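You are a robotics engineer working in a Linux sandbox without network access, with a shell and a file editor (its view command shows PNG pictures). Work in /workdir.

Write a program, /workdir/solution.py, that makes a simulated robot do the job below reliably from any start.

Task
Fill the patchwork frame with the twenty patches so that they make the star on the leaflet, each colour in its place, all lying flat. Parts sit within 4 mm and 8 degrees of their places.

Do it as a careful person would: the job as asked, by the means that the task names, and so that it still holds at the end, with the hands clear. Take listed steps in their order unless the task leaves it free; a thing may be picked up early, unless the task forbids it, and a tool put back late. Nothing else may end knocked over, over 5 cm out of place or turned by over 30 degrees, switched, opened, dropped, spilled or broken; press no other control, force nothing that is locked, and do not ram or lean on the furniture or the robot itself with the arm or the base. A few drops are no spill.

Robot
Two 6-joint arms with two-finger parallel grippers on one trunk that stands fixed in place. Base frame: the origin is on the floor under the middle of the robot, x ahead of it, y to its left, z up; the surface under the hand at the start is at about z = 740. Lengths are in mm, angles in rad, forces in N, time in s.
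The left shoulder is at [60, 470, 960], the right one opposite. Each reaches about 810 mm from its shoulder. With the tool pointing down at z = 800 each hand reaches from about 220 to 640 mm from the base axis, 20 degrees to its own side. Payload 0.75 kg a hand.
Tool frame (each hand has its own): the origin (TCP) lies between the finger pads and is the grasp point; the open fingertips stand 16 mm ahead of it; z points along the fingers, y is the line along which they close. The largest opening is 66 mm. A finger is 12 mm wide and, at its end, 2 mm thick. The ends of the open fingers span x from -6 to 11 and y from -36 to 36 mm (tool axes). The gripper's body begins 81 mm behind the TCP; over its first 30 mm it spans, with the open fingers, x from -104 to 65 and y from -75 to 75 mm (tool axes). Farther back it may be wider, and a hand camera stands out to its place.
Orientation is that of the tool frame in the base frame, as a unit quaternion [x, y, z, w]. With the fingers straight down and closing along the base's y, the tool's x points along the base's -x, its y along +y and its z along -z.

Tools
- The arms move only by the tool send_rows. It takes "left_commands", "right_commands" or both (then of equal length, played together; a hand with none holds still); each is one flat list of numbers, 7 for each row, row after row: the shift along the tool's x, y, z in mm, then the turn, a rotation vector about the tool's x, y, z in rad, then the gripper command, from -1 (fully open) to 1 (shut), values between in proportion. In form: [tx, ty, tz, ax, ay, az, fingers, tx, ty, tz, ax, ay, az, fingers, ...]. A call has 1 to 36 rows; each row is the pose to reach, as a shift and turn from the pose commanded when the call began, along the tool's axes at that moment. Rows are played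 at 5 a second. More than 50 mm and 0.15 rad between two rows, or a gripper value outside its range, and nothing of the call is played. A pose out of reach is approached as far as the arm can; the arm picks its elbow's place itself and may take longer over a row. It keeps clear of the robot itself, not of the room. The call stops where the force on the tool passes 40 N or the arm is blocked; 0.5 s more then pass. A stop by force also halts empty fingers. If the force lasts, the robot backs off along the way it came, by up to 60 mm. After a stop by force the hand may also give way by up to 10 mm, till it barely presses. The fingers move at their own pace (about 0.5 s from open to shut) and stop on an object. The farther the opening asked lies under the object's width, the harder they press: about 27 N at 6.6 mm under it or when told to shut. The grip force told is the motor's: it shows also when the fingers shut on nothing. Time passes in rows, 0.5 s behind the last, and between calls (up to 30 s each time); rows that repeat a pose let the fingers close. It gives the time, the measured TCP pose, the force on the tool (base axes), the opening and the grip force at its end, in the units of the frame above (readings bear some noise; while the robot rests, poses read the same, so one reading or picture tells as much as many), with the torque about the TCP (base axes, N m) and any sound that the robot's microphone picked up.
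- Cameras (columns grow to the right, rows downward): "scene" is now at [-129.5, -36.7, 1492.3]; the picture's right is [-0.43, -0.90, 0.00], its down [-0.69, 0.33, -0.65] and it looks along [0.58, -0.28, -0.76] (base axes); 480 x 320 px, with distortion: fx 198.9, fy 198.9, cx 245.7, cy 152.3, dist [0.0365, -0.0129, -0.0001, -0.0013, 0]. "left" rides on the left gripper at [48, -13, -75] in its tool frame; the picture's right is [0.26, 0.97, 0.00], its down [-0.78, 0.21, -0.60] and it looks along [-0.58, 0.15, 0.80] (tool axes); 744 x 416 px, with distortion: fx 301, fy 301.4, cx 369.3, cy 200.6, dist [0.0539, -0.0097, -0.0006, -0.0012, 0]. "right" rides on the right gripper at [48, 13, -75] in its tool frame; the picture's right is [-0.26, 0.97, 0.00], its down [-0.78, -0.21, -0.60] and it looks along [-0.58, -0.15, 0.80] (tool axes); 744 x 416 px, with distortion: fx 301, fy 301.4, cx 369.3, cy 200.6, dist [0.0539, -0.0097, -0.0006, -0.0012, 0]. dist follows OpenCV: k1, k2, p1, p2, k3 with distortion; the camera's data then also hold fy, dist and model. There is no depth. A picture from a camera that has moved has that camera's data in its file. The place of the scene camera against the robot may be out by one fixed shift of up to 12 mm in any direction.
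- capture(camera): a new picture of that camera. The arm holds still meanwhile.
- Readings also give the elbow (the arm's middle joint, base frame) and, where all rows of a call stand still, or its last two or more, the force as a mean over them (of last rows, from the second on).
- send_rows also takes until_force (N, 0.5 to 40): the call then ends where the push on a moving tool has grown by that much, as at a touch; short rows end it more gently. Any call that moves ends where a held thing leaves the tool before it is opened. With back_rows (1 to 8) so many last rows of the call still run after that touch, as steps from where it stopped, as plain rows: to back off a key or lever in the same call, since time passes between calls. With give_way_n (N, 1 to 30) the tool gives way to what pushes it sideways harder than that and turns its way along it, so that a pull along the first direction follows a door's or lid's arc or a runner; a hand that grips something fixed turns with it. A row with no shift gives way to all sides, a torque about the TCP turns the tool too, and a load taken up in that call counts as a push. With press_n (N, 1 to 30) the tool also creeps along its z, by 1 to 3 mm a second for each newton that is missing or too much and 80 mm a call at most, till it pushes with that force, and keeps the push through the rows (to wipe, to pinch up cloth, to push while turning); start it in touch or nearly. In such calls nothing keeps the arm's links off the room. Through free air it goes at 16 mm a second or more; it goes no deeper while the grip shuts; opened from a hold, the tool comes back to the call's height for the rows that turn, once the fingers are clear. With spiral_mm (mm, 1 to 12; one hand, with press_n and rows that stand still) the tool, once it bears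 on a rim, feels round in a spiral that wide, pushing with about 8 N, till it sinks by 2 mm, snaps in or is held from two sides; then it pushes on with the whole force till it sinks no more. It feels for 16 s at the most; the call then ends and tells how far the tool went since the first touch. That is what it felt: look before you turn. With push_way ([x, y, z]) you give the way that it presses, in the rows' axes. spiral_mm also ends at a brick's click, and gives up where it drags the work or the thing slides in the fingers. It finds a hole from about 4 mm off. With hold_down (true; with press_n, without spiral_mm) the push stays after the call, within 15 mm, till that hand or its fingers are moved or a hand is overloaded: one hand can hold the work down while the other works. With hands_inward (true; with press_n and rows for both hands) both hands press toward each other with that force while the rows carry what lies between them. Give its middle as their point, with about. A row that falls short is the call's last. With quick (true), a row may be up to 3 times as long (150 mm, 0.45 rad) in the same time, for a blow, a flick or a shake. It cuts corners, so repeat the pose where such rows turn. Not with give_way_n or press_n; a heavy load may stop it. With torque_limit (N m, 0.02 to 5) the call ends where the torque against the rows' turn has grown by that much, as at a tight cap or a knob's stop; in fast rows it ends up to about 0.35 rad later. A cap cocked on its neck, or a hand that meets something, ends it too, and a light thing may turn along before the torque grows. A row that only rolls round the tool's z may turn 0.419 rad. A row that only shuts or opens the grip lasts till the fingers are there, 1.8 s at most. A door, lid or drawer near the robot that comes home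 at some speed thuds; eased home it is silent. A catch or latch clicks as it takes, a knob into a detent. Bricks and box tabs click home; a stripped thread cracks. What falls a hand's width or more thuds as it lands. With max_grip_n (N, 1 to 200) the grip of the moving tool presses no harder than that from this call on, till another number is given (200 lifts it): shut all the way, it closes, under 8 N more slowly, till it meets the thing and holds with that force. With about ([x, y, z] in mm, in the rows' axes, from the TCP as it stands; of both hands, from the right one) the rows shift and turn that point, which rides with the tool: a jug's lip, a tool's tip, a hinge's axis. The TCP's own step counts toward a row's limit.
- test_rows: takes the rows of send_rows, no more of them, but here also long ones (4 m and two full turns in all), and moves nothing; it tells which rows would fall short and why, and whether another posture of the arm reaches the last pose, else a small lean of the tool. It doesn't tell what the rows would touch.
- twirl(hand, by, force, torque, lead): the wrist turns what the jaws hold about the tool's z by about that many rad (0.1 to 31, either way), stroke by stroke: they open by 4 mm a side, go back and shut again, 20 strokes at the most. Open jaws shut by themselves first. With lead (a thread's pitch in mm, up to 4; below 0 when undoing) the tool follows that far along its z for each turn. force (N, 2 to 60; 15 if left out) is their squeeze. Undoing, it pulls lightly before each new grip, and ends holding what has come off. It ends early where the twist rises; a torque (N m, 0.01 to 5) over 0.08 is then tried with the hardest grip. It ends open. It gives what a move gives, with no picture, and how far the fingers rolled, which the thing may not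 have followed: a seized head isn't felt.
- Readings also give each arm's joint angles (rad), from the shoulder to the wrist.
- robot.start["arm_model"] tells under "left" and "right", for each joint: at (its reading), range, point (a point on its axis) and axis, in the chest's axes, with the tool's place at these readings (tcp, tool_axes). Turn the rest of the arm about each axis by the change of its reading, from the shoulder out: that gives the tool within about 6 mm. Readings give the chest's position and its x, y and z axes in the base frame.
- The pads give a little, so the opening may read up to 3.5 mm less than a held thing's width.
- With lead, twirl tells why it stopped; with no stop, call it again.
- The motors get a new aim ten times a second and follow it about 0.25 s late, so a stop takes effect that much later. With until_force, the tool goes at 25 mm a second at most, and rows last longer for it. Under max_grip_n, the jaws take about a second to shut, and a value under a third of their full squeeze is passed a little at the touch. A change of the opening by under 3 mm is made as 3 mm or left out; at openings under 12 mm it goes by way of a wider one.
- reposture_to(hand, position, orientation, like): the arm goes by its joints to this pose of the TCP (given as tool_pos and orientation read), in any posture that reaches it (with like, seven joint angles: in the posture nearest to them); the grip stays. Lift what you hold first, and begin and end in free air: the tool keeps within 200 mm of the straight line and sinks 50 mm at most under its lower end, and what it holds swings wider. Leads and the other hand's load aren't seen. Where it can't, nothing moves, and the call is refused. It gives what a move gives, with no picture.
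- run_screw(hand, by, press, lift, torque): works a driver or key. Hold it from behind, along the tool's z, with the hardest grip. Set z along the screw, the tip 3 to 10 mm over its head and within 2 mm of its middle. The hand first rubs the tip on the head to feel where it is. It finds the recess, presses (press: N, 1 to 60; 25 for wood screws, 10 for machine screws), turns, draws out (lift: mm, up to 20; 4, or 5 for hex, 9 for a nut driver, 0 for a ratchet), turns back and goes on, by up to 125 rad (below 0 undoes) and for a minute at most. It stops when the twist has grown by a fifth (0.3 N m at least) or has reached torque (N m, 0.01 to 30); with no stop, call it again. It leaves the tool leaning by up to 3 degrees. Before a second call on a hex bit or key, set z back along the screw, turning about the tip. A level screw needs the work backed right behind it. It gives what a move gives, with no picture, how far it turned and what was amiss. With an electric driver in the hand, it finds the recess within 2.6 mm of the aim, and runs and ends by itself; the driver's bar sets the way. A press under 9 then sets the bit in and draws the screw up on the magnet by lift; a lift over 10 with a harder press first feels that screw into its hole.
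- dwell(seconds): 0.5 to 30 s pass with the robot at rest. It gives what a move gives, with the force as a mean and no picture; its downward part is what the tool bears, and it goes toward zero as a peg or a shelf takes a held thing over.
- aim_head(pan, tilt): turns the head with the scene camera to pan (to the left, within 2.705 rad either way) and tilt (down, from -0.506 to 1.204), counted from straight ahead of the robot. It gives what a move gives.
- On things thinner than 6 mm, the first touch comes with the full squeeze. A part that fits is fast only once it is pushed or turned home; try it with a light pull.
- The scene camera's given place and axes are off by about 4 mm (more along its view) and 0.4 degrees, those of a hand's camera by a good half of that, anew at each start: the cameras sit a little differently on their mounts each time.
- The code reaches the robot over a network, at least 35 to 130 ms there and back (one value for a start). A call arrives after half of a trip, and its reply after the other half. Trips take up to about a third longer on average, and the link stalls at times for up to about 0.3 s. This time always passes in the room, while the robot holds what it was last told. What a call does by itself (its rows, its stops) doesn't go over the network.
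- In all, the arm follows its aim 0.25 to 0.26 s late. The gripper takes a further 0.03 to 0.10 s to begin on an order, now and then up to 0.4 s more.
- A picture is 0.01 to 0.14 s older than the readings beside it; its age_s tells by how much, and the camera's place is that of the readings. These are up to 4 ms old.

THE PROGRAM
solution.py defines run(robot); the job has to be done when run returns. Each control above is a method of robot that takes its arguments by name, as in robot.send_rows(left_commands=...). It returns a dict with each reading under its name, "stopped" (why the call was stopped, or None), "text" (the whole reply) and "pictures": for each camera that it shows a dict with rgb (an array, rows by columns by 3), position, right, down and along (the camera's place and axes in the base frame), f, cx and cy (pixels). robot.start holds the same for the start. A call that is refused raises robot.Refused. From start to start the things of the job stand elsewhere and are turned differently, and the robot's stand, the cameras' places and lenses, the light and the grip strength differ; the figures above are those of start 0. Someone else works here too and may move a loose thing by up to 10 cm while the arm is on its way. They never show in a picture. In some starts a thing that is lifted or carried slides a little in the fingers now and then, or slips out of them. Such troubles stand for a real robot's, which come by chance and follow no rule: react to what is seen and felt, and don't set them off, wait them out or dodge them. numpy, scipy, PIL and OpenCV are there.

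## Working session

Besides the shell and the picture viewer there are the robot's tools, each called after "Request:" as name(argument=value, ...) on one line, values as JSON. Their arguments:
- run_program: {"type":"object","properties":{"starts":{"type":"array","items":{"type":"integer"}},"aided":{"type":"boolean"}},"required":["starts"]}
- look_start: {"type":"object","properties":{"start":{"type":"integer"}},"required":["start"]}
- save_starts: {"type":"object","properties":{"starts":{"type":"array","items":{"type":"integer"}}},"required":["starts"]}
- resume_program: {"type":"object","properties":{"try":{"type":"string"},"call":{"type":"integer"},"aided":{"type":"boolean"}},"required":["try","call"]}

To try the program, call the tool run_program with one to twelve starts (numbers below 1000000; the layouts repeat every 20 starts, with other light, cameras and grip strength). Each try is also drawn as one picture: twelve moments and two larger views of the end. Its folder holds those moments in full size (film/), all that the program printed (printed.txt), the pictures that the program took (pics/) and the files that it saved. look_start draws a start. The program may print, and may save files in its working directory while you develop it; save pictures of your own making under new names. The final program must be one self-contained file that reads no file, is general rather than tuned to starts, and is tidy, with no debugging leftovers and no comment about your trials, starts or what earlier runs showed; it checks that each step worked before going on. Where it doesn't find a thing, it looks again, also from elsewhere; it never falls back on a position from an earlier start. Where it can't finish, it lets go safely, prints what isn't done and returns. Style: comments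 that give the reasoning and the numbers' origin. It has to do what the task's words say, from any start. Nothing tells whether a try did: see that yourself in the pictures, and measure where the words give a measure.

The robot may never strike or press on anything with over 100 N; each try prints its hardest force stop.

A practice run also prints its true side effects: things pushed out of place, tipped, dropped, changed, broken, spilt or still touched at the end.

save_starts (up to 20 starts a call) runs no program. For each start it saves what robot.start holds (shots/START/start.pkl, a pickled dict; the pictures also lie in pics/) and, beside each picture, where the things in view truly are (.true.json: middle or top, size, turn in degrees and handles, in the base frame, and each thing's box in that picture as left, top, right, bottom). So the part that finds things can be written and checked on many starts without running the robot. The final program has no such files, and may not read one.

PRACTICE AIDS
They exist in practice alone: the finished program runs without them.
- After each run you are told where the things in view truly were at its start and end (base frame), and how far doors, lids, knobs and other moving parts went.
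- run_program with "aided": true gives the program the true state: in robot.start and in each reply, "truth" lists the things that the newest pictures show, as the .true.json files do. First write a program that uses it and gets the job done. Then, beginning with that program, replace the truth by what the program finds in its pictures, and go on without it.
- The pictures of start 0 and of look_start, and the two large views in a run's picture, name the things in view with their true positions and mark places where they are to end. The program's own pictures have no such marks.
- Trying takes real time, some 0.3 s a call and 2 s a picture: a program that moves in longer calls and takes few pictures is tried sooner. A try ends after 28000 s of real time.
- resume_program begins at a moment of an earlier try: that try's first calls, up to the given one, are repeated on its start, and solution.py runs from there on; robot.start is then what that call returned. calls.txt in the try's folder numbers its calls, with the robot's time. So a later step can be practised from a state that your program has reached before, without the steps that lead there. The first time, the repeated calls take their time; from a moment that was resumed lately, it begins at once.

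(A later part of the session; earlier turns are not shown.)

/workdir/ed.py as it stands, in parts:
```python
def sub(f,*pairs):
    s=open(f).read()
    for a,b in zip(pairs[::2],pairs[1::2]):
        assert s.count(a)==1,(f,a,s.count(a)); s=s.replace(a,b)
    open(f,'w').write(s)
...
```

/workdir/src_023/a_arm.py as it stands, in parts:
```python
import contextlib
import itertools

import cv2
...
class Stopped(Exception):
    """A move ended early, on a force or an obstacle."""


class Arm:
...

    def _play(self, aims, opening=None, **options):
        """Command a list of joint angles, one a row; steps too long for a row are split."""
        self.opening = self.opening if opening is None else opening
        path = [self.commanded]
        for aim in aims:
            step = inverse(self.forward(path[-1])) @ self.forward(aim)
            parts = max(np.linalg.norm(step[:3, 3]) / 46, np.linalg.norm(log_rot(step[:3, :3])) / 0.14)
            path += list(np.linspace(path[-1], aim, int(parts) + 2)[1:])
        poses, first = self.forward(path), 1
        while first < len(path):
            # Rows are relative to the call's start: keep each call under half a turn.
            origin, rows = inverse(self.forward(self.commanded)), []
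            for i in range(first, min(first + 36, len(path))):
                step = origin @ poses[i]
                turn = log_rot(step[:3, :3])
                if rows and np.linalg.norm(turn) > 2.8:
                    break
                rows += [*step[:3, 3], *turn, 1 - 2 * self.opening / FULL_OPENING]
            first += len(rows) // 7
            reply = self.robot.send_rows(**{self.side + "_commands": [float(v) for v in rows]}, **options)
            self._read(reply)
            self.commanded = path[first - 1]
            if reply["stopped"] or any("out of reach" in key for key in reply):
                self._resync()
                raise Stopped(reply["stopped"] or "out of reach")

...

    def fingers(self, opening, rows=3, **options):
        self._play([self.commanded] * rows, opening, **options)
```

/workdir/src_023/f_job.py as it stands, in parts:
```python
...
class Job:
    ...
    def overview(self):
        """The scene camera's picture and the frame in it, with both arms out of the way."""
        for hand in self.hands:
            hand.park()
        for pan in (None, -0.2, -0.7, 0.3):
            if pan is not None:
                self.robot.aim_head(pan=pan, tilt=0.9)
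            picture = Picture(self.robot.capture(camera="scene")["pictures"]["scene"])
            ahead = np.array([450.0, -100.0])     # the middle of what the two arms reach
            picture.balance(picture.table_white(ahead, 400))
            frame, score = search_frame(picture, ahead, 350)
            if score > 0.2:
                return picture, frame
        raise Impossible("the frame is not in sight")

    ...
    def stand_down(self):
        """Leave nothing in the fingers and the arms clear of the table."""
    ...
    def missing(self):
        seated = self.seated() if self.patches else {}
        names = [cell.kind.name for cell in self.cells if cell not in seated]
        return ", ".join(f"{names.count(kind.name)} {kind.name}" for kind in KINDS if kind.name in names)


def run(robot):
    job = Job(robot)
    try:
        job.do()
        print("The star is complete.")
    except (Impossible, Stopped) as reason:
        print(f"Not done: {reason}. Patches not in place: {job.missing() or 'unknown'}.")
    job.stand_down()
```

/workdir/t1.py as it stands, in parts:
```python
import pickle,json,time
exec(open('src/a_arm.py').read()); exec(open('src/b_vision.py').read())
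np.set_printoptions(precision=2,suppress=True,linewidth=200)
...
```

View /workdir/v/a.png

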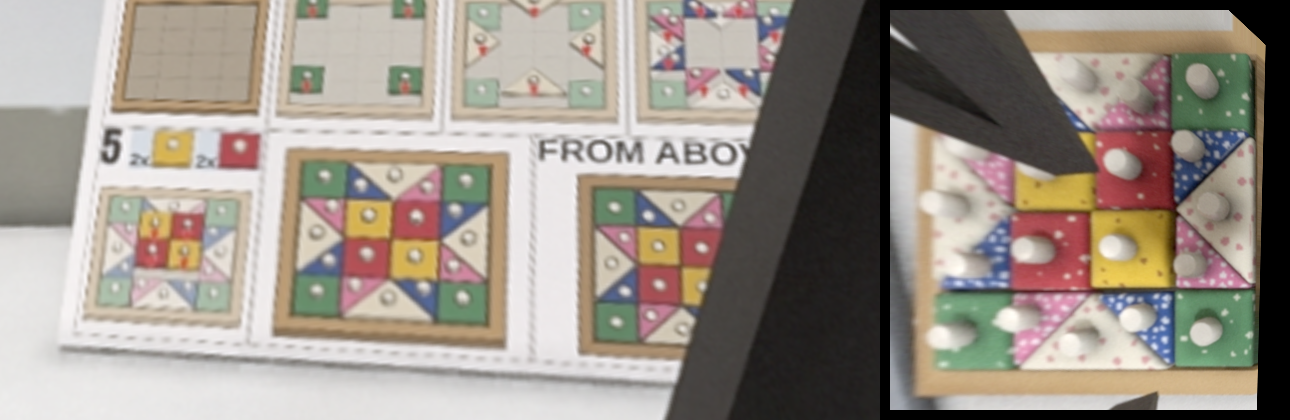

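```bash
cd /workdir && cat src/b_vision.py
```

```text
# ----------------------------------------------------------------------------
# Pictures and edge fitting
# ----------------------------------------------------------------------------

TABLE_Z = 740.0
# The finger on the tool's +y side, fully shut, as two convex pieces (mm, tool frame),
# triangulated from the hand cameras' pictures at several openings.
FINGER = (np.array([(7.5, 0, 16.3), (-2.5, 0, 16.3), (7.5, 2, 16.3), (-2.5, 2, 16.3),
                    (20.5, 28.5, -45), (-23, 6, -45), (19, 5.5, -45)]),
          np.array([(15, 6, -33), (25, 28, -44), (27, 44, -60), (0, 6, -30), (-42, 6, -60), (0, 60, -60)]))


def finger_pieces(opening):
    return [(piece + [0, opening / 2, 0]) * [1, side, 1] for piece in FINGER for side in (-1, 1)]


def disc(radius):
    return cv2.getStructuringElement(cv2.MORPH_ELLIPSE, (2 * int(radius) + 1,) * 2)


def grow(mask, radius):
    return cv2.dilate(mask.astype(np.uint8), disc(radius)) > 0


def ramp(value, zero, one):
    return np.clip((value - zero) / (one - zero), 0, 1)


def sample(image, pixels):
    """Bilinear lookup at an array of (column, row); zero outside the image."""
    flat = np.asarray(pixels, np.float32).reshape(len(pixels), -1, 2)
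    values = cv2.remap(image.astype(np.float32, copy=False), flat, None, cv2.INTER_LINEAR)
    return values.reshape(np.shape(pixels)[:-1] + image.shape[2:])


def fill_hull(image, pixels, value):
    hull = cv2.convexHull(np.round(np.clip(pixels, -5e3, 5e3) * 16).astype(np.int32))
    cv2.fillConvexPoly(image, hull, value, shift=4)


class Picture:
    """An undistorted picture. `place` is the camera's pose in the base frame and
    `clear` marks the pixels that show the room and not the fingers."""

    def __init__(self, told):
        self.focal = np.array([told["f"], told.get("fy", told["f"])])
        self.centre = np.array([told["cx"], told["cy"]])
        k = np.array([[self.focal[0], 0, self.centre[0]], [0, self.focal[1], self.centre[1]], [0, 0, 1]])
        self.shape = told["rgb"].shape[:2]
        source, _ = cv2.initUndistortRectifyMap(k, np.array(told.get("dist", [0] * 5), float), None, k,
                                                self.shape[::-1], cv2.CV_32FC2)
        self.rgb = cv2.remap(told["rgb"].astype(np.float32), source, None, cv2.INTER_LINEAR,
                             borderMode=cv2.BORDER_REPLICATE)
        self.clear = ((source > 1) & (source < np.array(self.shape[::-1]) - 2)).all(axis=-1)
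        axes = Rotation.from_matrix(np.transpose([told["right"], told["down"], told["along"]]))
        self.place = pose(axes.as_matrix(), told["position"])

    def pixels(self, points, place=None):
        seen = carry(inverse(self.place if place is None else place), points)
        return seen[..., :2] / np.maximum(seen[..., 2:], 1) * self.focal + self.centre

    def on_plane(self, pixels, z):
        flat = (np.asarray(pixels, float) - self.centre) / self.focal
        rays = np.concatenate([flat, np.ones_like(flat[..., :1])], axis=-1) @ self.place[:3, :3].T
        return self.place[:3, 3] + rays * (z - self.place[2, 3]) / np.minimum(rays[..., 2:], -1e-3)

    def hide_fingers(self, mount, opening, margin):
        fingers = np.zeros(self.shape, np.uint8)
        for piece in finger_pieces(opening):
            fill_hull(fingers, self.pixels(piece, mount), 1)
        self.clear &= ~grow(fingers, margin)

    def usable(self, strips):
        """Along each strip: is the picture clear for 3 px on either side?"""
        clear = sample(self.clear, strips[:, :, 2]) > 0.99
        return clear & shifted(clear, 6) & shifted(clear, -6)

    def table_white(self, middle, radius):
        """The table is the brightest large surface around the work, and nearly neutral."""
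        rows, columns = np.mgrid[:self.shape[0]:3, :self.shape[1]:3]
        ground = self.on_plane(np.stack([columns, rows], axis=-1), TABLE_Z)
        near = (np.linalg.norm(ground[..., :2] - middle, axis=-1) < radius) & self.clear[::3, ::3]
        colours = self.rgb[::3, ::3][near if near.sum() > 100 else self.clear[::3, ::3]]
        level = colours.min(axis=1)
        return np.median(colours[level > 0.85 * np.percentile(level, 95)], axis=0)

    def balance(self, white):
        """Colours relative to the table's white. Shade leaves the two log ratios
        nearly as they are; the constant keeps grain in the dark from passing for colour."""
        self.colour = self.rgb / white.astype(np.float32)
        smooth = cv2.GaussianBlur(self.colour, (0, 0), 0.8)
        self.light = smooth.mean(axis=-1)
        logs = np.log(smooth + 0.04)
        self.redness = logs[..., 0] - logs[..., 1]
        self.blueness = logs[..., 2] - logs[..., 1]
        self.whiteness = logs.min(axis=-1)
        self.likeness = {}

    def pale(self):
        """White, cream, or the cream cloth's pink spots."""
        return (ramp(self.light, 0.3, 0.45) * ramp(np.abs(self.redness - 0.15), 0.35, 0.25)
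                * ramp(self.blueness - self.redness, 0.04, 0) * ramp(self.blueness, -0.35, -0.25))

    def wood(self):
        warmth = self.redness - self.blueness
        share = self.redness / np.maximum(warmth, 0.1)
        return (ramp(warmth, 0.35, 0.55) * ramp(warmth, 1.35, 1.15)
                * ramp(share, 0.15, 0.25) * ramp(share, 0.75, 0.6))


def ground_grid(x_range, y_range, step, z):
    x, y = np.meshgrid(np.arange(*x_range, step), np.arange(*y_range, step), indexing="ij")
    return np.stack([x, y, np.full(x.shape, float(z))], axis=-1)


def moved_by(place, change):
    """A pose shifted and turned (six numbers) in its own axes."""
    return place @ pose(exp_rot(change[3:]), change[:3])


def difference(place, other):
    step = inverse(place) @ other
    return np.r_[step[:3, 3], log_rot(step[:3, :3])]


class Solid:
    """A convex body, given by its corners."""

    def __init__(self, corners):
        self.corners = np.array(corners, float)
        self.planes = np.unique(ConvexHull(self.corners).equations.round(5), axis=0)

    def outline(self, picture, place):
        """The ends of the edges that bound it in a picture, each with its outward direction."""
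        pixels = picture.pixels(carry(place, self.corners))
        ring = cv2.convexHull(pixels.astype(np.float32), returnPoints=False)[:, 0]
        ends = [(self.corners[i], self.corners[j]) for i, j in zip(ring, np.roll(ring, 1))]
        return [(a, b, 0.01 * (a + b - 2 * self.corners.mean(axis=0))) for a, b in ends]

    def blocks(self, place, eye, points):
        """Which of the lines of sight from `eye` to `points` pass through it?"""
        first, last = (carry(inverse(place), p) @ self.planes[:, :3].T + self.planes[:, 3] for p in (eye, points))
        crossing = first / np.where(first == last, 1e-9, first - last)
        enters = np.where(first > 0, np.where(last > 0, 1, crossing), 0).max(axis=-1)
        return enters < np.where((last > 0) & (first <= 0), crossing, 1).min(axis=-1)


def in_sight(picture, points, solids):
    """Which points aren't hidden behind any of the (solid, pose) pairs? A body that a
    point merely touches doesn't count."""
    eye = picture.place[:3, 3]
    short = points + 0.015 * (eye - points)
    visible = np.ones(len(points), bool)
    for solid, place in solids:
        visible &= ~solid.blocks(place, eye, short)
    return visible


class Edges:
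    """Points on the model's edges (in the thing's own frame), with the direction of
    the edge and the direction that points out of the thing."""

    def __init__(self, segments, spacing):
        rows = []
        for a, b, outward, kind in segments:
            length = np.linalg.norm(b - a)
            count = max(int(length / spacing), 1)
            rows += [(a + (b - a) * (i + 0.5) / count, (b - a) / length, outward, kind) for i in range(count)]
        self.points, self.along, self.outward, self.kind = (np.array(column) for column in zip(*rows))

    def profiles(self, picture, place, reach):
        """Where each point falls in the picture, its outward normal there, the offsets
        along that normal, and pixels to sample: per point, offset and step along the edge."""
        at = picture.pixels(carry(place, self.points))
        along = picture.pixels(carry(place, self.points + self.along)) - at
        along /= np.linalg.norm(along, axis=1, keepdims=True) + 1e-9
        normal = along[:, ::-1] * [-1, 1]
        outward = picture.pixels(carry(place, self.points + self.outward)) - at
        normal *= np.sign((outward * normal).sum(axis=1, keepdims=True))
        offsets = np.arange(-reach - 6, reach + 6.1, 0.5)
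        strips = (at[:, None, None] + offsets[:, None, None] * normal[:, None, None]
                  + np.arange(-2, 3)[:, None] * along[:, None, None])
        return at, normal, offsets, strips


def shifted(profiles, steps):
    return np.roll(profiles, -steps, axis=1)


def step_response(colours, likeness):
    """High where the colour changes sharply and the thing's own colour lies on the inner
    side only. The colour change alone sets the exact position: it isn't biased by blur."""
    slope = np.linalg.norm(gaussian_filter1d(colours, 2, axis=1, order=1), axis=-1)
    slope /= colours.mean(axis=(1, 2))[:, None] + 0.1
    inner = np.mean([shifted(likeness, -k) for k in range(4, 10)], axis=0)
    outer = np.mean([shifted(likeness, k) for k in range(4, 12)], axis=0)
    return slope / (slope + 0.05) * ramp(inner - outer, 0.1, 0.45), slope


def strongest(response, sharp, offsets, reach):
    """Offset and strength of each profile's best peak, with a mild liking for near ones."""
    peak = (sharp >= shifted(sharp, 1)) & (sharp > shifted(sharp, -1)) & (np.abs(offsets) <= reach)
    score = np.where(peak, response, 0)
    best = (score * (1 - 0.4 * (offsets / reach) ** 2)).argmax(axis=1).clip(1, len(offsets) - 2)
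    i = np.arange(len(score))
    a, b, c = sharp[i, best - 1], sharp[i, best], sharp[i, best + 1]
    return offsets[best] + 0.25 * (a - c) / np.minimum(a - 2 * b + c, -1e-9), score[i, best]


class Fit:
    """A pose found in one picture, its covariance, the number of edge points that
    agree with it (to 1.2 px or 0.65 mm) and their share, by weight, of those that should be visible."""

    def __init__(self, place, covariance, hits, share):
        self.place, self.covariance, self.hits, self.share = place, covariance, hits, share

    def merit(self):
        return self.share ** 2 * self.hits

    def spread(self):
        """How loosely the picture holds the pose in its weakest level direction (mm)."""
        return np.sqrt(np.linalg.eigvalsh(self.covariance[:2, :2]).max())


def fit_edges(picture, prior, sigma, measure, reaches, start=None):
    """Move a pose until the model's edges lie on the picture's, with a shrinking search
    range. `measure(place, reach)` gives model points, their pixels, normals, weights
    and the weight of all the points that were looked at."""
    place = prior if start is None else start
    for reach in reaches:
        points, found, normal, weight, looked = measure(place, reach)
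        if len(points) < 4:
            return Fit(place, np.diag(sigma ** 2), 0, 0.0)
        for scale in np.array([0.6, 0.4, 0.3, 0.2, 0.2, 0.2]) * reach:
            at = picture.pixels(carry(place, points))
            miss = ((found - at) * normal).sum(axis=1)
            slopes = np.stack([((picture.pixels(carry(moved_by(place, 1e-4 * e), points)) - at) * normal).sum(axis=1)
                               for e in np.eye(6)], axis=1) / 1e-4
            # Neighbouring points share their errors, so each counts as one of 1 px at best.
            w = weight / (1 + (miss / scale) ** 2) ** 2 / max(1, scale) ** 2
            covariance = np.linalg.inv(slopes.T @ (slopes * w[:, None]) + np.diag(sigma ** -2))
            place = moved_by(place, covariance @ (slopes.T @ (w * miss) - difference(prior, place) / sigma ** 2))
    distance = np.linalg.norm(carry(place, points) - picture.place[:3, 3], axis=1)
    agree = np.abs(miss) < np.maximum(1.2, 0.65 * picture.focal[0] / distance)
    return Fit(place, covariance, agree.sum(), weight[agree].sum() / looked)


# ----------------------------------------------------------------------------
# The frame
# ----------------------------------------------------------------------------

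# Measured in the hand cameras' pictures (mm). The frame's origin is the middle of its floor.
FLOOR_Z = 748.0
CELL = 40.0
INNER, OUTER, RIM = 80.35, 95.0, 7.3
RIM_EDGE, RIM_FOOT, GRID_LINE = 0, 1, 2


def frame_edges(eye):
    """The rim's outline as seen from `eye` (frame coordinates), and the floor's grid."""
    segments = []
    for quarter in range(4):
        turn = rz(quarter * np.pi / 2)
        out = (turn.T @ eye)[0]
        lines = [(OUTER, RIM, OUTER - 2, 1, RIM_EDGE) if out < OUTER
                 else (OUTER, TABLE_Z - FLOOR_Z, OUTER - 2, 1, RIM_FOOT),
                 (INNER, 0 if out < INNER else RIM, INNER - 2, -1, RIM_EDGE)]
        segments += [(turn @ [x, -half, z], turn @ [x, half, z], turn @ [side, 0, 0], kind)
                     for x, z, half, side, kind in lines]
        if quarter < 2:
            segments += [(turn @ [x, y + 3, 0], turn @ [x, y + CELL - 3, 0], turn[:, 0], GRID_LINE)
                         for x in (-CELL, 0, CELL) for y in np.arange(-2, 2) * CELL]
    return Edges(segments, 3.0)


RIM_BAR = Solid(list(itertools.product((INNER, OUTER), (-OUTER, OUTER), (0, RIM))))


def rim_solids(frame):
    return [(RIM_BAR, frame @ pose(rz(quarter * np.pi / 2))) for quarter in range(4)]


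def search_frame(picture, middle, radius):
    """Slide a square ring over the wood-coloured parts of the picture, seen from above.
    Gives the best pose and how well the visible part of the ring is filled (0 to 1)."""
    step, half = 3.0, 111.0
    grid = ground_grid(middle[0] + np.array([-1, 1]) * (radius + half),
                       middle[1] + np.array([-1, 1]) * (radius + half), step, FLOOR_Z + RIM / 2)
    pixels = picture.pixels(grid)
    clear = sample(picture.clear, pixels)
    wood = sample(picture.wood(), pixels) * clear
    local = ground_grid((-half, half + 1), (-half, half + 1), step, 0)
    best = (-np.inf, None, 0.0)
    for yaw in np.radians(np.arange(-45, 45, 3.0)):
        out = np.abs(local @ rz(yaw)).max(axis=-1)
        ring = ((out > INNER) & (out < OUTER)).astype(np.float32)
        # The very middle doesn't count: the yellow patches there may pass for wood.
        beside = (((out > CELL + 10) & (out < INNER - 10)) | ((out > OUTER + 8) & (out < half))).astype(np.float32)
        on, visible = (cv2.matchTemplate(image, ring / ring.sum(), cv2.TM_CCORR) for image in (wood, clear))
        off = cv2.matchTemplate(wood, beside / beside.sum(), cv2.TM_CCORR)
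        score = on - 0.25 * visible - 2 * off
        i, j = np.unravel_index(score.argmax(), score.shape)
        if score[i, j] > best[0]:
            x, y, _ = grid[i, j] + half
            best = (score[i, j], flat_pose(x, y, FLOOR_Z, yaw), (on[i, j] - 2 * off[i, j]) / max(visible[i, j], 0.3))
    return best[1:]


def fit_frame(picture, prior, sigma, reaches, solids=()):
    layers = np.dstack([picture.colour, picture.wood()])

    def measure(place, reach):
        edges = frame_edges(carry(inverse(place), picture.place[:3, 3]))
        at, normal, offsets, strips = edges.profiles(picture, place, reach)
        profiles = sample(layers, strips).mean(axis=2)
        line = (edges.kind == GRID_LINE)[:, None]
        # The shade between patches looks like a grid line, so a line needs bare floor on both sides.
        beside = [in_sight(picture, carry(place, edges.points + side * line * edges.outward), solids)
                  for side in (-4, 4)]
        usable = picture.usable(strips) & np.all(beside, axis=0)[:, None]
        response, sharp = step_response(profiles[..., :3], profiles[..., 3])
        # The grid is thin dark lines; they all look alike, so they join in only at the end.
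        dip = gaussian_filter1d(np.log(profiles[..., :3].mean(axis=-1) + 0.03), 2, axis=1, order=2)
        response = np.where(line, np.maximum(dip, 0) / (np.abs(dip) + 0.01) * (profiles[..., 3] < 0.5), response)
        offset, strength = strongest(response * usable, np.where(line, dip, sharp), offsets, reach)
        # The rim's foot fades into its own shadow, up to 2 mm early, so it drops out at the end.
        looked = usable[:, len(offsets) // 2] & (edges.kind != (RIM_FOOT if reach < 9 else GRID_LINE))
        good = looked & (strength > 0.25)
        weight = np.where(line[:, 0], 1.0, 0.5)
        return (edges.points[good], (at + offset[:, None] * normal)[good], normal[good],
                weight[good], weight[looked].sum())

    return fit_edges(picture, prior, sigma, measure, reaches)


# ----------------------------------------------------------------------------
# The table: trays and leaflet, from the scene camera
# ----------------------------------------------------------------------------

TRAY_Z = 744.0
TRAY_HALF = np.array([157.0, 124.0])
LEAFLET_LEAN = 0.2     # it stands leaning back; mm per mm of height, on the safe side


class Table:
    """Where the trays lie, where the top is bare, and from which x on the leaflet is in the way."""

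    STEP = 5.0
    FAR = 780.0      # beyond any reach

    def __init__(self, picture, frame):
        self.grid = ground_grid((100, 1000), (-900, 700), self.STEP, TABLE_Z)
        pixels = picture.pixels(self.grid)
        light, warmth = sample(picture.light, pixels), sample(picture.redness - picture.blueness, pixels)
        near_frame = np.abs(carry(inverse(frame), self.grid)[..., :2]).max(axis=-1) < OUTER + 15
        self.trays = self._find_trays(light, frame)
        self.bare = (light > 0.75) & ~near_frame
        self.taken = np.zeros_like(self.bare)
        middle = np.mean([tray[1, 3] for tray in self.trays] or [frame[1, 3]])
        self.fence = self._find_leaflet(
            (warmth > 0.12) & (light > 0.3) & ~near_frame & (self.tray_depth(self.grid) < -5)
            & (self.grid[..., 0] > frame[0, 3]) & (np.abs(self.grid[..., 1] - middle) < 320))

    def _find_leaflet(self, warm):
        """Its pictures are warm-coloured areas larger than any patch. Seen on the table's plane they
        begin at its foot, behind a white border of 20 mm; paler pictures add up to 170 mm at a side."""
        _, labels, stats, _ = cv2.connectedComponentsWithStats(warm.astype(np.uint8))
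        x, y, _ = self.grid[warm & (stats[labels, cv2.CC_STAT_AREA] * self.STEP ** 2 > 4500)].T
        strips = self.grid[0, :, 1]
        if not len(x):
            return np.full(len(strips), self.FAR)
        foot, slope = max(((x - slope * (y - y.mean())).min(), slope) for slope in np.arange(-0.3, 0.31, 0.02))
        beside = np.maximum(y.min() - strips, strips - y.max()) > 170
        return np.where(beside, self.FAR, foot - 20 + slope * (strips - y.mean()))

    def _find_trays(self, light, frame):
        """One on each side of the frame: a rectangle whose four sides are all darker within than without."""
        local = ground_grid((-200, 201), (-200, 201), self.STEP, 0)
        found = {}
        for yaw in np.radians(np.arange(-16, 17, 1.0)):
            turned, score = (local @ rz(yaw))[..., :2], 0
            for axis, sign in itertools.product((0, 1), (-1, 1)):
                out = sign * turned[..., axis] - TRAY_HALF[axis]
                side = out * np.exp(-(out / 9) ** 2) * (np.abs(turned[..., 1 - axis]) < TRAY_HALF[1 - axis] - 10)
                contrast = cv2.filter2D(light, -1, 2 * side / np.abs(side).sum())
                score = score + np.sqrt(np.maximum(contrast, 0))
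            for sign in (-1, 1):
                beside = (np.abs(self.grid[..., :2] - frame[:2, 3] - [0, sign * 260]) < [200, 150]).all(axis=-1)
                at = np.unravel_index(np.where(beside, score, 0).argmax(), score.shape)
                if score[at] > found.get(sign, (0.8,))[0]:
                    found[sign] = score[at], flat_pose(*self.grid[at][:2], TRAY_Z, yaw)
        return [tray for _, tray in found.values()]

    def tray_depth(self, points):
        """How far points lie inside a tray's outline; negative outside."""
        return np.max([(TRAY_HALF - np.abs(carry(inverse(tray), points)[..., :2])).min(axis=-1)
                       for tray in self.trays] or [np.full(np.shape(points)[:-1], -1e3)], axis=0)

    def level(self, point):
        return TRAY_Z if self.tray_depth(point) > 0 else TABLE_Z

    def cell_of(self, points):
        """Column and row in the grid, as `sample` takes them."""
        return (np.asarray(points)[..., 1::-1] - self.grid[0, 0, 1::-1]) / self.STEP

    def make_room(self, place):
        """Where a patch lies, the leaflet doesn't stand."""
        beside = np.abs(self.grid[0, :, 1] - place[1, 3]) < 50
        self.fence[beside] = np.maximum(self.fence[beside], place[0, 3] + 30)

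    def keep_off(self, place):
        """Something may lie there that isn't known as a patch."""
        self.taken |= np.linalg.norm(self.grid[..., :2] - place[:2, 3], axis=-1) < 35

    def room(self, points):
        """How far points lie in front of the leaflet."""
        strip = np.clip(self.cell_of(points)[..., 0], 0, len(self.fence) - 1).astype(int)
        return self.fence[strip] + LEAFLET_LEAN * (points[..., 2] - TABLE_Z) - points[..., 0]
```

```bash
cd /workdir && cat src/c_patch.py; sed -n 60,146p src/e_plan.py; cat mk.sh
```

```text
# ----------------------------------------------------------------------------
# The patches
# ----------------------------------------------------------------------------

# Measured in the hand cameras' pictures (mm). A patch is a padded plate, half a millimetre smaller
# all round than its cell, with a barrel-shaped knob on the centre of its inscribed circle. Its
# origin is under the knob. Its face is FACE high; the rounded edge looks like a sharp one at THICK.
THICK, FACE, TALL = 10.2, 12.0, 21.0
KNOB = Solid([(radius * np.cos(angle), radius * np.sin(angle), z) for angle in np.arange(16) * np.pi / 8
              for radius, z in ((5.4, THICK), (6.5, 17.7), (5.3, TALL))])
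TIP = 1 + np.sqrt(2)     # from the inscribed circle's touching point to a 45 degree corner, in radii
SQUARE = 19.4 * np.array([(1, 1), (-1, 1), (-1, -1), (1, -1)])
SMALL = 11.1 * np.array([(-1, -1), (TIP, -1), (-1, TIP)])
LARGE = 15.9 * np.array([(1, -TIP), (1, TIP), (1 - TIP, 0)])
# The middles of the pink spots that are printed on each cream patch.
SPOTS = np.array([(x, y, FACE) for x, y in ((-15.2, 4.9), (-14.3, -1.5), (-4.4, -9.0), (2.2, 21.6), (3.3, -16.1),
                                            (9.6, -3.9), (10.2, -19.2), (10.7, 27.6), (11.4, 13.6))])
# The same for the clearest of the white dots on the pink and the blue ones.
DOTS = np.array([(x, y, FACE) for x, y in ((-9.0, 2.6), (-8.5, 12.2), (-5.0, -9.5), (-3.2, 15.8), (1.5, 11.0),
                                           (2.9, -7.6), (7.8, -8.1), (13.2, -5.0), (17.0, -8.6))])
TOP_EDGE, FOOT_EDGE, KNOB_EDGE = 0, 1, 2


class Kind:
    """Patches of one colour. `tint` is their redness and blueness, `spread` how far its hue
    may stray (rad). Cream has next to no tint and is told by its spots."""

    def __init__(self, name, shape, tint=None, spread=None, spots=None):
        self.name, self.shape, self.tint, self.spread, self.spots = name, shape, tint, spread, spots
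        self.body = Solid([(x, y, z) for x, y in shape for z in (0, THICK)])
        self.period = np.pi / 2 if shape is SQUARE else 2 * np.pi

    def corners(self, place):
        return self.shape @ place[..., :2, :2].swapaxes(-1, -2) + place[..., None, :2, 3]

    def strength(self, redness, blueness):
        """How much of the tint there is, 1 being all of it."""
        return (redness * self.tint[0] + blueness * self.tint[1]) / np.dot(self.tint, self.tint)

    def likeness(self, picture):
        if self not in picture.likeness:
            picture.likeness[self] = self._likeness(picture)
        return picture.likeness[self]

    def _likeness(self, picture):
        if self.tint is None:
            return picture.pale() * ramp(picture.blueness - picture.redness, -0.02, -0.1)
        hue = wrap(np.arctan2(picture.blueness, picture.redness) - np.arctan2(self.tint[1], self.tint[0]))
        return (ramp(self.strength(picture.redness, picture.blueness), 0.25, 0.55)
                * ramp(np.abs(hue), self.spread, 0.6 * self.spread))


# Red's hue lies 0.33 rad from pink's and wood's 0.45 from yellow's; green and blue have no rival.
GREEN = Kind("green", SQUARE, (-0.52, -0.39), 0.6)
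CREAM = Kind("cream", LARGE, spots=SPOTS)
PINK = Kind("pink", SMALL, (0.46, 0.22), 0.3, DOTS)
BLUE = Kind("blue", SMALL, (-0.27, 0.46), 0.7, DOTS)
YELLOW = Kind("yellow", SQUARE, (0.16, -1.15), 0.33)
RED = Kind("red", SQUARE, (1.1, 0.08), 0.3)
KINDS = (GREEN, CREAM, PINK, BLUE, YELLOW, RED)


def spottiness(image, per_mm):
    """High on spots of 3 to 4 mm that stand out from their surroundings."""
    return cv2.GaussianBlur(image, (0, 0), 1.0 * per_mm) - cv2.GaussianBlur(image, (0, 0), 2.2 * per_mm)


def find_spots(picture, kind, place, reach, solids):
    """The printed spots as pairs of edge points, one across and one down. They look alike, so
    the whole pattern is slid to where it fits best before each is sought on its own."""
    points = carry(place, kind.spots)
    per_mm = picture.focal[0] / np.linalg.norm(place[:3, 3] - picture.place[:3, 3])
    around = points[:, None] + 1.5 * np.array([(1, 0, 0), (-1, 0, 0), (0, 1, 0), (0, -1, 0)])
    looked = ((sample(picture.clear, picture.pixels(around)) > 0.99).all(axis=1)
              & in_sight(picture, around.reshape(-1, 3), solids).reshape(-1, 4).all(axis=1))
    spotty = spottiness(picture.redness if kind is CREAM else picture.whiteness, per_mm)
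    square = ground_grid((-1, 1.01), (-1, 1.01), 0.05, 0).reshape(-1, 3)[:, :2]
    liking = 1 - 0.1 * (square ** 2).sum(axis=1)
    at = picture.pixels(points)[:, None]
    at += reach * square[(looked @ sample(spotty, at + reach * square) * liking).argmax()]
    # Each has a window of its own, too small to hold the next one as well.
    windows = at + 0.4 * pdist(kind.spots).min() * per_mm * square
    response = sample(spotty, windows)
    best = response.argmax(axis=1)
    good = looked & (response.max(axis=1) > 0.02) & (np.abs(square[best]).max(axis=1) < 0.99)
    found = windows[np.arange(len(points)), best]
    return (np.repeat(kind.spots[good], 2, axis=0), np.repeat(found[good], 2, axis=0),
            np.tile(np.eye(2), (good.sum(), 1)), np.full(2 * good.sum(), 3.0), 2 * 3.0 * looked.sum())


def find_outline(picture, kind, layers, place, reach, solids):
    """Edge points of a patch's outline, and of its knob's outline against the patch."""
    segments = [(a + 0.08 * (b - a), b + 0.08 * (a - b), out, TOP_EDGE if a[2] else FOOT_EDGE)
                for a, b, out in kind.body.outline(picture, place) if a[2] == b[2]]
    if kind is not CREAM:
        # The patch's colour lies outside the knob's outline.
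        segments += [(a, b, -out, KNOB_EDGE) for a, b, out in KNOB.outline(picture, place)]
    edges, eye = Edges(segments, 2.0), picture.place[:3, 3]
    at, normal, offsets, strips = edges.profiles(picture, place, reach)
    profiles = sample(layers, strips).mean(axis=2)
    response, sharp = step_response(profiles[..., :3], profiles[..., 3])
    if kind is not CREAM:
        # Shadows beside a patch have no tint, so its edge is where the tint ends. The sides darken
        # towards their foot, which takes the logarithm to tell.
        top, foot = ((edges.kind == edge)[:, None] for edge in (TOP_EDGE, FOOT_EDGE))
        colours = np.where(foot[..., None], np.log(profiles[..., :3] + 0.02), profiles[..., :3])
        tint = kind.strength(colours[..., 0] - colours[..., 1], colours[..., 2] - colours[..., 1])
        sharp = np.where(top | foot, -gaussian_filter1d(tint, 2, axis=1, order=1), sharp)
        response = np.where(foot, ramp(sharp, 0.01, 0.08), response * (sharp > 0))
    usable = picture.usable(strips)
    offset, strength = strongest(response * usable, sharp, offsets, reach)
    inward = carry(place, edges.points - 2 * edges.outward / np.linalg.norm(edges.outward, axis=1)[:, None])
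    looked = usable[:, len(offsets) // 2] & in_sight(picture, carry(place, edges.points), solids) & np.where(
        edges.kind == KNOB_EDGE, kind.body.blocks(place, eye, 2 * inward - eye),
        in_sight(picture, inward, [(KNOB, place)]))
    if kind is CREAM:
        # It has the colour of the frame's floor, so an edge that doesn't show tells nothing;
        # and where it lies on something, its foot is lost in the shade.
        looked &= (strength > 0.4) & ((edges.kind == TOP_EDGE) | (place[2, 3] > FLOOR_Z + 25))
    good = looked & (strength > 0.25)
    weight = np.array([1.0, 0.3, 0.5])[edges.kind] * (1 if kind.spots is None else 0.4)
    return edges.points[good], (at + offset[:, None] * normal)[good], normal[good], weight[good], weight[looked].sum()


def fit_patch(picture, kind, prior, sigma, reaches, solids, start=None):
    layers = np.dstack([picture.colour, kind.likeness(picture)])

    def measure(place, reach):
        outline = find_outline(picture, kind, layers, place, reach, solids)
        if kind.spots is None:
            return outline
        spots = find_spots(picture, kind, place, reach, [(KNOB, place), *solids])
        return *map(np.concatenate, zip(outline[:-1], spots[:-1])), outline[-1] + spots[-1]

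    return fit_edges(picture, prior, sigma, measure, reaches, start)


def track_patch(picture, kind, prior, sigma, solids):
    """The best fit near a pose. A fit finds its way from about 3 mm off, so unless the first
    one is clearly right, others start from all round, as far out as `sigma` suggests."""
    best = fit_patch(picture, kind, prior, sigma, (8, 5, 3), solids)
    if 0 < best.share < 0.8 or sigma[0] > 2 and best.share < 0.8:
        for angle in np.arange(6) * np.pi / 3:
            start = prior @ flat_pose(*min(1.5 * sigma[0], 5) * np.array([np.cos(angle), np.sin(angle)]), 0, 0)
            fit = fit_patch(picture, kind, prior, sigma, (10, 6, 4, 3), solids, start)
            best = max(best, fit, key=Fit.merit)
    return best


def search_patches(picture, kind, middle, radius, known=(), flat=True):
    """Rough poses for all that looks like a patch of this kind within a square of the table, but
    for those at the known places. Wherever its colour gathers, its expected look is tried at every
    turn, in a view from above; where it need not lie flat, also tilted by 15 and 30 degrees all round."""
    step, half = 1.25, 48.0
    level = TRAY_Z if flat else FLOOR_Z + FACE
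    tilts = [pose(exp_rot(rz(way) @ [tilt, 0, 0])) for tilt in ([] if flat else np.radians([15, 30]))
             for way in np.arange(8) * np.pi / 4] + [np.eye(4)]
    yaws = np.arange(0, kind.period, np.radians(5 if kind.tint is None else 10))
    top, eye = level + THICK, picture.place[:3, 3]
    grid = ground_grid(*middle[:, None] + np.array([-1, 1]) * (radius + 80), step, top)

    def drawn(corners, origin, size):
        shadow = eye + (corners - eye) * (top - eye[2]) / (corners[:, 2:] - eye[2])
        image = np.zeros(size, np.float32)
        fill_hull(image, (shadow - origin)[:, 1::-1] / step, 1)
        return image

    pixels = picture.pixels(grid)
    clear = sample(picture.clear, pixels)
    for place in known:
        clear *= 1 - drawn(carry(place, kind.body.corners), grid[0, 0], clear.shape)
    if kind.tint is None:
        spotty = spottiness(sample(picture.redness, pixels), 1 / step)
        like = ramp(spotty, 0.008, 0.04) * cv2.erode(sample(picture.pale(), pixels) * clear, disc(1))
        support = like
    else:
        like = cv2.morphologyEx(sample(kind.likeness(picture), pixels) * clear, cv2.MORPH_CLOSE, disc(2))
        support = like - 0.25 * clear
    gathered = cv2.GaussianBlur(like, (0, 0), (11 if kind.tint is None else 8) / step)
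    seeds = ((gathered == cv2.dilate(gathered, disc(8))) & (gathered > (0.015 if kind.tint is None else 0.2))
             & (np.abs(grid[..., :2] - middle).max(axis=-1) < radius)
             & (np.linalg.norm(grid - eye, axis=-1) < min(330, (eye[2] - top) / 0.55)))
    size, span = (int(2 * half / step),) * 2, int((half + 24) / step)
    for i, j in np.argwhere(seeds):
        window, origin, guesses = np.s_[i - span:i + span, j - span:j + span], grid[i, j] - half, []
        for yaw, tilt in itertools.product(yaws, tilts):
            place = flat_pose(*grid[i, j, :2], level, yaw) @ tilt
            body, knob = (drawn(carry(place, solid.corners), origin, size) for solid in (kind.body, KNOB))
            if kind.tint is None:
                spots = sum(drawn(spot + KNOB.corners * [0.25, 0.25, 0], origin, size) for spot in carry(place, SPOTS))
                wanted, unwanted = spots * (1 - knob), body * (1 - spots) * (1 - knob)
            else:
                wanted, unwanted = body * (1 - knob), np.maximum(cv2.dilate(body, disc(4)) - body, knob)
            score = cv2.matchTemplate(support[window], wanted / wanted.sum(), cv2.TM_CCORR)
            score -= cv2.matchTemplate(like[window], unwanted / unwanted.sum(), cv2.TM_CCORR)
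            at = np.unravel_index(score.argmax(), score.shape)
            # Patches score 0.3 to 0.7, cloth and the leaflet's print mostly under 0.2.
            if score[at] > 0.2:
                guesses.append((score[at], flat_pose(*grid[window][at][:2] + half, level, yaw) @ tilt))
        if guesses:
            yield [place for _, place in sorted(guesses, key=lambda guess: -guess[0])[:1 if flat else 10]]


def is_sure(kind, fit, held=False):
    """Enough of the patch agrees with the fit: 4 spots or 40 mm of its outline, or half of
    that where the fingers cover it."""
    share, hits = (0.7, 8) if kind is CREAM else (0.6, 20)
    return fit.share > share and fit.hits >= hits / (1 + held)


class Patch:
    """A patch isn't `flat` where it has fallen on another, on the rim or on a tray's edge."""

    def __init__(self, kind, place, flat=True):
        self.kind, self.place, self.flat = kind, place, flat

    def distance(self, place):
        return np.linalg.norm(self.place[:2, 3] - place[:2, 3])

    def clashes(self, other):
        """Flat patches lie 23 mm or more apart, one on top of another 12 mm or more."""
        apart = np.linalg.norm((self.place - other.place)[:3, 3])
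        return apart < (15 if self.flat and other.flat else 8)


def solids_of(patches):
    return [(solid, patch.place) for patch in patches for solid in (patch.kind.body, KNOB)]

# The pads hold the knob here (tool frame): 4 mm behind the fingertips, in the middle of their width.
GRIP_POINT = np.array([2.5, 0, 12.0])
# A patch is carried with its underside here, 16 mm over the knobs in the frame.
CARRY_Z = 785.0
# Leaning the tool adds up to 120 mm of reach; at 35 degrees its bracket is 13 mm over the knobs.
LEANS = np.radians([-15, -8, 0, 8, 15, 20, 25, 30, 35])
YAWS = np.radians(np.arange(0, 360, 7.5))
# What an extra put-down costs, against 1 for a lean of 26 degrees or a joint near its limit.
REGRIP_COST = 3.0


def grip_pose(yaw, lean):
    """The tool in a patch's frame, with the fingertips' lower corner 1.2 mm over its face."""
    axes = tool_axes(yaw, lean)
    height = FACE + 1.2 + 4.3 * np.cos(lean) + 5 * abs(np.sin(lean))
    return pose(axes, np.array([0, 0, height]) - axes @ GRIP_POINT)


GRIPS = np.array([[grip_pose(yaw, lean) for yaw in YAWS] for lean in LEANS])


def grip_costs(hands, places):
    """How awkward each grip is on a patch at each place, by place, hand, lean and yaw;
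    infinite where the hand can't get there or lift it from there."""
    tools = np.asarray(places)[:, None, None] @ GRIPS
    position, axes = tools[..., :3, 3], tools[..., :3, :3]
    # All of the hand but its fingers stays 8 mm over the knobs in the frame.
    clear = hand_corners(position, axes)[..., HAND_OUTLINE[:, 2] < 0, 2].min(axis=-1) > FLOOR_Z + TALL + 8
    costs = []
    for hand in hands:
        q, bend = hand.solve(position, axes)
        room = hand.room(position, axes)
        to_limit = np.minimum(q - hand.limits[:, 0], hand.limits[:, 1] - q).min(axis=-1)
        cost = ((LEANS[:, None] / 0.45) ** 2 + ramp(bend, 0.8, 0.4) + ramp(to_limit, 0.25, 0.05)
                + ramp(q[..., 4], 0.8, 0.4) + ramp(np.abs(q[..., 3]), 0.5, 1.4) + ramp(room, 40, 10))
        possible = hand.within_reach(position, axes) & hand.within_reach(position + [0, 0, 45], axes)
        possible &= clear & (room > 10)
        costs.append(np.where(possible, cost, np.inf).astype(np.float32))
    return np.stack(costs, axis=1)


def free_spots(table, frame, patches, kind):
    """Where a patch can be put down for a new grip: poses by spot and turn, and which of
    them lie flat on a tray or the bare table, 10 mm from everything else."""
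    depth = table.tray_depth(table.grid)
    free = ((depth > 8) | ((depth < -4) & table.bare)) & ~table.taken & (table.room(table.grid) > 0)
    free &= np.abs(carry(inverse(frame), table.grid)[..., :2]).max(axis=-1) > OUTER
    free = free.astype(np.uint8)
    for patch in patches:
        fill_hull(free, table.cell_of(patch.kind.corners(patch.place)), 0)
    distance = cv2.distanceTransform(free, cv2.DIST_L2, 3) * table.STEP
    middles = ground_grid((230, 600), (-520, 320), 20, 0).reshape(-1, 3)
    middles = middles[sample(distance, table.cell_of(middles)) > 26]
    places = np.array([[flat_pose(x, y, z, yaw) for yaw in YAWS]
                       for (x, y, _), z in zip(middles, map(table.level, middles))]).reshape(-1, len(YAWS), 4, 4)
    corners = kind.corners(places)
    outline = np.concatenate([corners, (corners + np.roll(corners, 1, axis=2)) / 2], axis=2)
    return places, sample(distance, table.cell_of(outline)).min(axis=-1) > 10 + table.STEP


class Move:
    """One hand takes a patch with one grip and carries it to a place: in a cell, or else on a free spot."""

    def __init__(self, cost, hand, patch, grip, place, cell):
        self.cost, self.hand, self.patch, self.grip, self.place, self.cell = cost, hand, patch, grip, place, cell


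def cheapest_move(hands, patch, places, cells, finish, failed_yaws):
    """`finish` is what it costs to let go at each place with each grip, and all that follows.
    Grips like those that have just failed cost more."""
    total = finish + grip_costs(hands, [patch.place])
    total += sum(ramp(np.abs(wrap(YAWS - yaw)), 0.8, 0.3) for yaw in failed_yaws)
    at, hand, lean, yaw = np.unravel_index(total.argmin(), total.shape)
    return Move(total.min(), hands[hand], patch, GRIPS[lean, yaw], places[at], cells[at])


def spot_costs(hands, spots, free, finish):
    """What it costs to put a patch down on each spot with each grip and to get it from there to
    where `finish` says, through a second spot if need be."""
    # Turning the patch on its spot only shifts the grips round.
    turned = (np.arange(len(YAWS))[:, None] + np.arange(len(YAWS))) % len(YAWS)
    costs = np.moveaxis(grip_costs(hands, spots[:, 0])[..., turned], 3, 1)[free] + REGRIP_COST / 2
    for _ in range(2):
        through = costs + (costs + finish).min(axis=(1, 2, 3), keepdims=True)
        finish = np.minimum(finish, through.min(axis=0))
    return through
#!/bin/sh
# mk.sh [final]: build solution.py
cd /workdir
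python3 - "$1" <<'P'
import glob,sys
parts=[open(f).read().strip('\n') for f in sorted(glob.glob('src/[a-z]_*.py'))]
if sys.argv[1]!='final': parts.append(open('src/dev.py').read().strip('\n'))
open('solution.py','w').write('\n\n\n'.join(parts)+'\n')
P
python3 -m py_compile solution.py && wc -l solution.py
```

```bash
cd /workdir && cat ed.py && python3 - <<'E'
from ed import *
sub('src/a_arm.py','import contextlib\nimport itertools\n','''"""Fill the patchwork frame with its twenty patches so that they make the star on the leaflet.

The arms are soft and read their pose up to 25 mm off, while a patch has about 1 mm of play. So:

1. The frame and the patches are looked at from many postures, which locates them and calibrates both arms.
2. The patches are laid in the leaflet's order, each by its knob. Just before one is lowered, a single picture
   measures it in the fingers together with the frame and its neighbours.
3. Each step is checked. After a slip, or where a thing has been moved, the job goes on from what is seen then.
4. At the end the whole star is measured afresh, and what is off is touched up.

Lengths are in mm and angles in rad. Poses are 4 x 4 matrices, in the robot's base frame unless said otherwise.
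"""

import contextlib
import itertools
''','''            reply = self.robot.send_rows(**{self.side + "_commands": [float(v) for v in rows]}, **options)
''','''            try:
                reply = self.robot.send_rows(**{self.side + "_commands": [float(v) for v in rows]})
            except self.robot.Refused as refusal:
                raise Stopped(refusal) from refusal
''','def _play(self, aims, opening=None, **options):','def _play(self, aims, opening):',
'''    def fingers(self, opening, rows=3, **options):
        self._play([self.commanded] * rows, opening, **options)''','''    def fingers(self, opening):
        """Three rows give the fingers their half second."""
        self._play([self.commanded] * 3, opening)''',
'"""A move ended early, on a force or an obstacle."""','"""A move ended early, on a force or an obstacle, or it was refused."""')
sub('src/f_job.py','''            ahead = np.array([450.0, -100.0])     # the middle of what the two arms reach
''','''            # The search spans the table, as far as the arms reach it.
            ahead = np.array([450.0, -100.0])
''','''        print(f"Not done: {reason}. Patches not in place: {job.missing() or 'unknown'}.")
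    job.stand_down()''','''        print(f"Not done: {reason}. Patches not in place: {job.missing() or 'unknown'}.")
    finally:
        job.stand_down()''')
E
grep -n "fingers(\|_play(" src/*.py | cut -c1-140; ./mk.sh final; awk 'length>120' solution.py | wc -l; python3 -m pyflakes solution.py 2>&1 | head; grep -n -i "truth\|pickle\|open(\|debug\|trial\|start [0-9]" solution.py
```

```text
def sub(f,*pairs):
    s=open(f).read()
    for a,b in zip(pairs[::2],pairs[1::2]):
        assert s.count(a)==1,(f,a,s.count(a)); s=s.replace(a,b)
    open(f,'w').write(s)
def between(f,a,b,new):
    s=open(f).read(); i=s.index(a); j=s.index(b,i) if b else len(s); open(f,'w').write(s[:i]+new+s[j:])
src/a_arm.py:259:    def _play(self, aims, opening):
src/a_arm.py:323:        self._play(aims + [aims[-1]] * 2 + [self._aim(path[-1], 0)], opening)
src/a_arm.py:411:    def fingers(self, opening):
src/a_arm.py:413:        self._play([self.commanded] * 3, opening)
src/b_vision.py:67:    def hide_fingers(self, mount, opening, margin):
src/d_hand.py:11:        self.lens.hide_fingers(self.mount, FULL_OPENING, 8)
src/d_hand.py:18:        picture.hide_fingers(self.mount, self.width, 3 if self.calibrated else 14)
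src/f_job.py:356:        hand.fingers(0)
src/f_job.py:444:        hand.fingers(OPENING)
src/f_job.py:492:        hand.fingers(hand.opening)
src/f_job.py:497:            hand.fingers(max(OPENING, hand.opening))
src/f_job.py:568:        hand.fingers(0)
src/f_job.py:570:        hand.fingers(2 * OPENING)
2019 solution.py
0
python3.13: No module named pyflakes
```

```bash
cd /workdir && ls runs/024_start511 runs/024_start511/film | head -40; grep -l "truly" -r runs/024_start511 2>/dev/null | head; ls runs/024_start511/pics | tail -4; ls runs/012_start2 | head -20
```

```text
runs/024_start511:
calls.txt
dev.txt
drives.pkl
film
film.png
log2.pkl
pics
printed.txt
solution.py

runs/024_start511/film:
00_0s.png
01_38s.png
02_93s.png
03_129s.png
04_194s.png
05_269s.png
06_436s.png
07_601s.png
08_741s.png
09_868s.png
10_1071s.png
11_1245s.png
runs/024_start511/solution.py
654_right.json
654_right.png
656_right.json
656_right.png
calls.txt
dev.txt
film
film.png
log2.pkl
pics
printed.txt
solution.py
```

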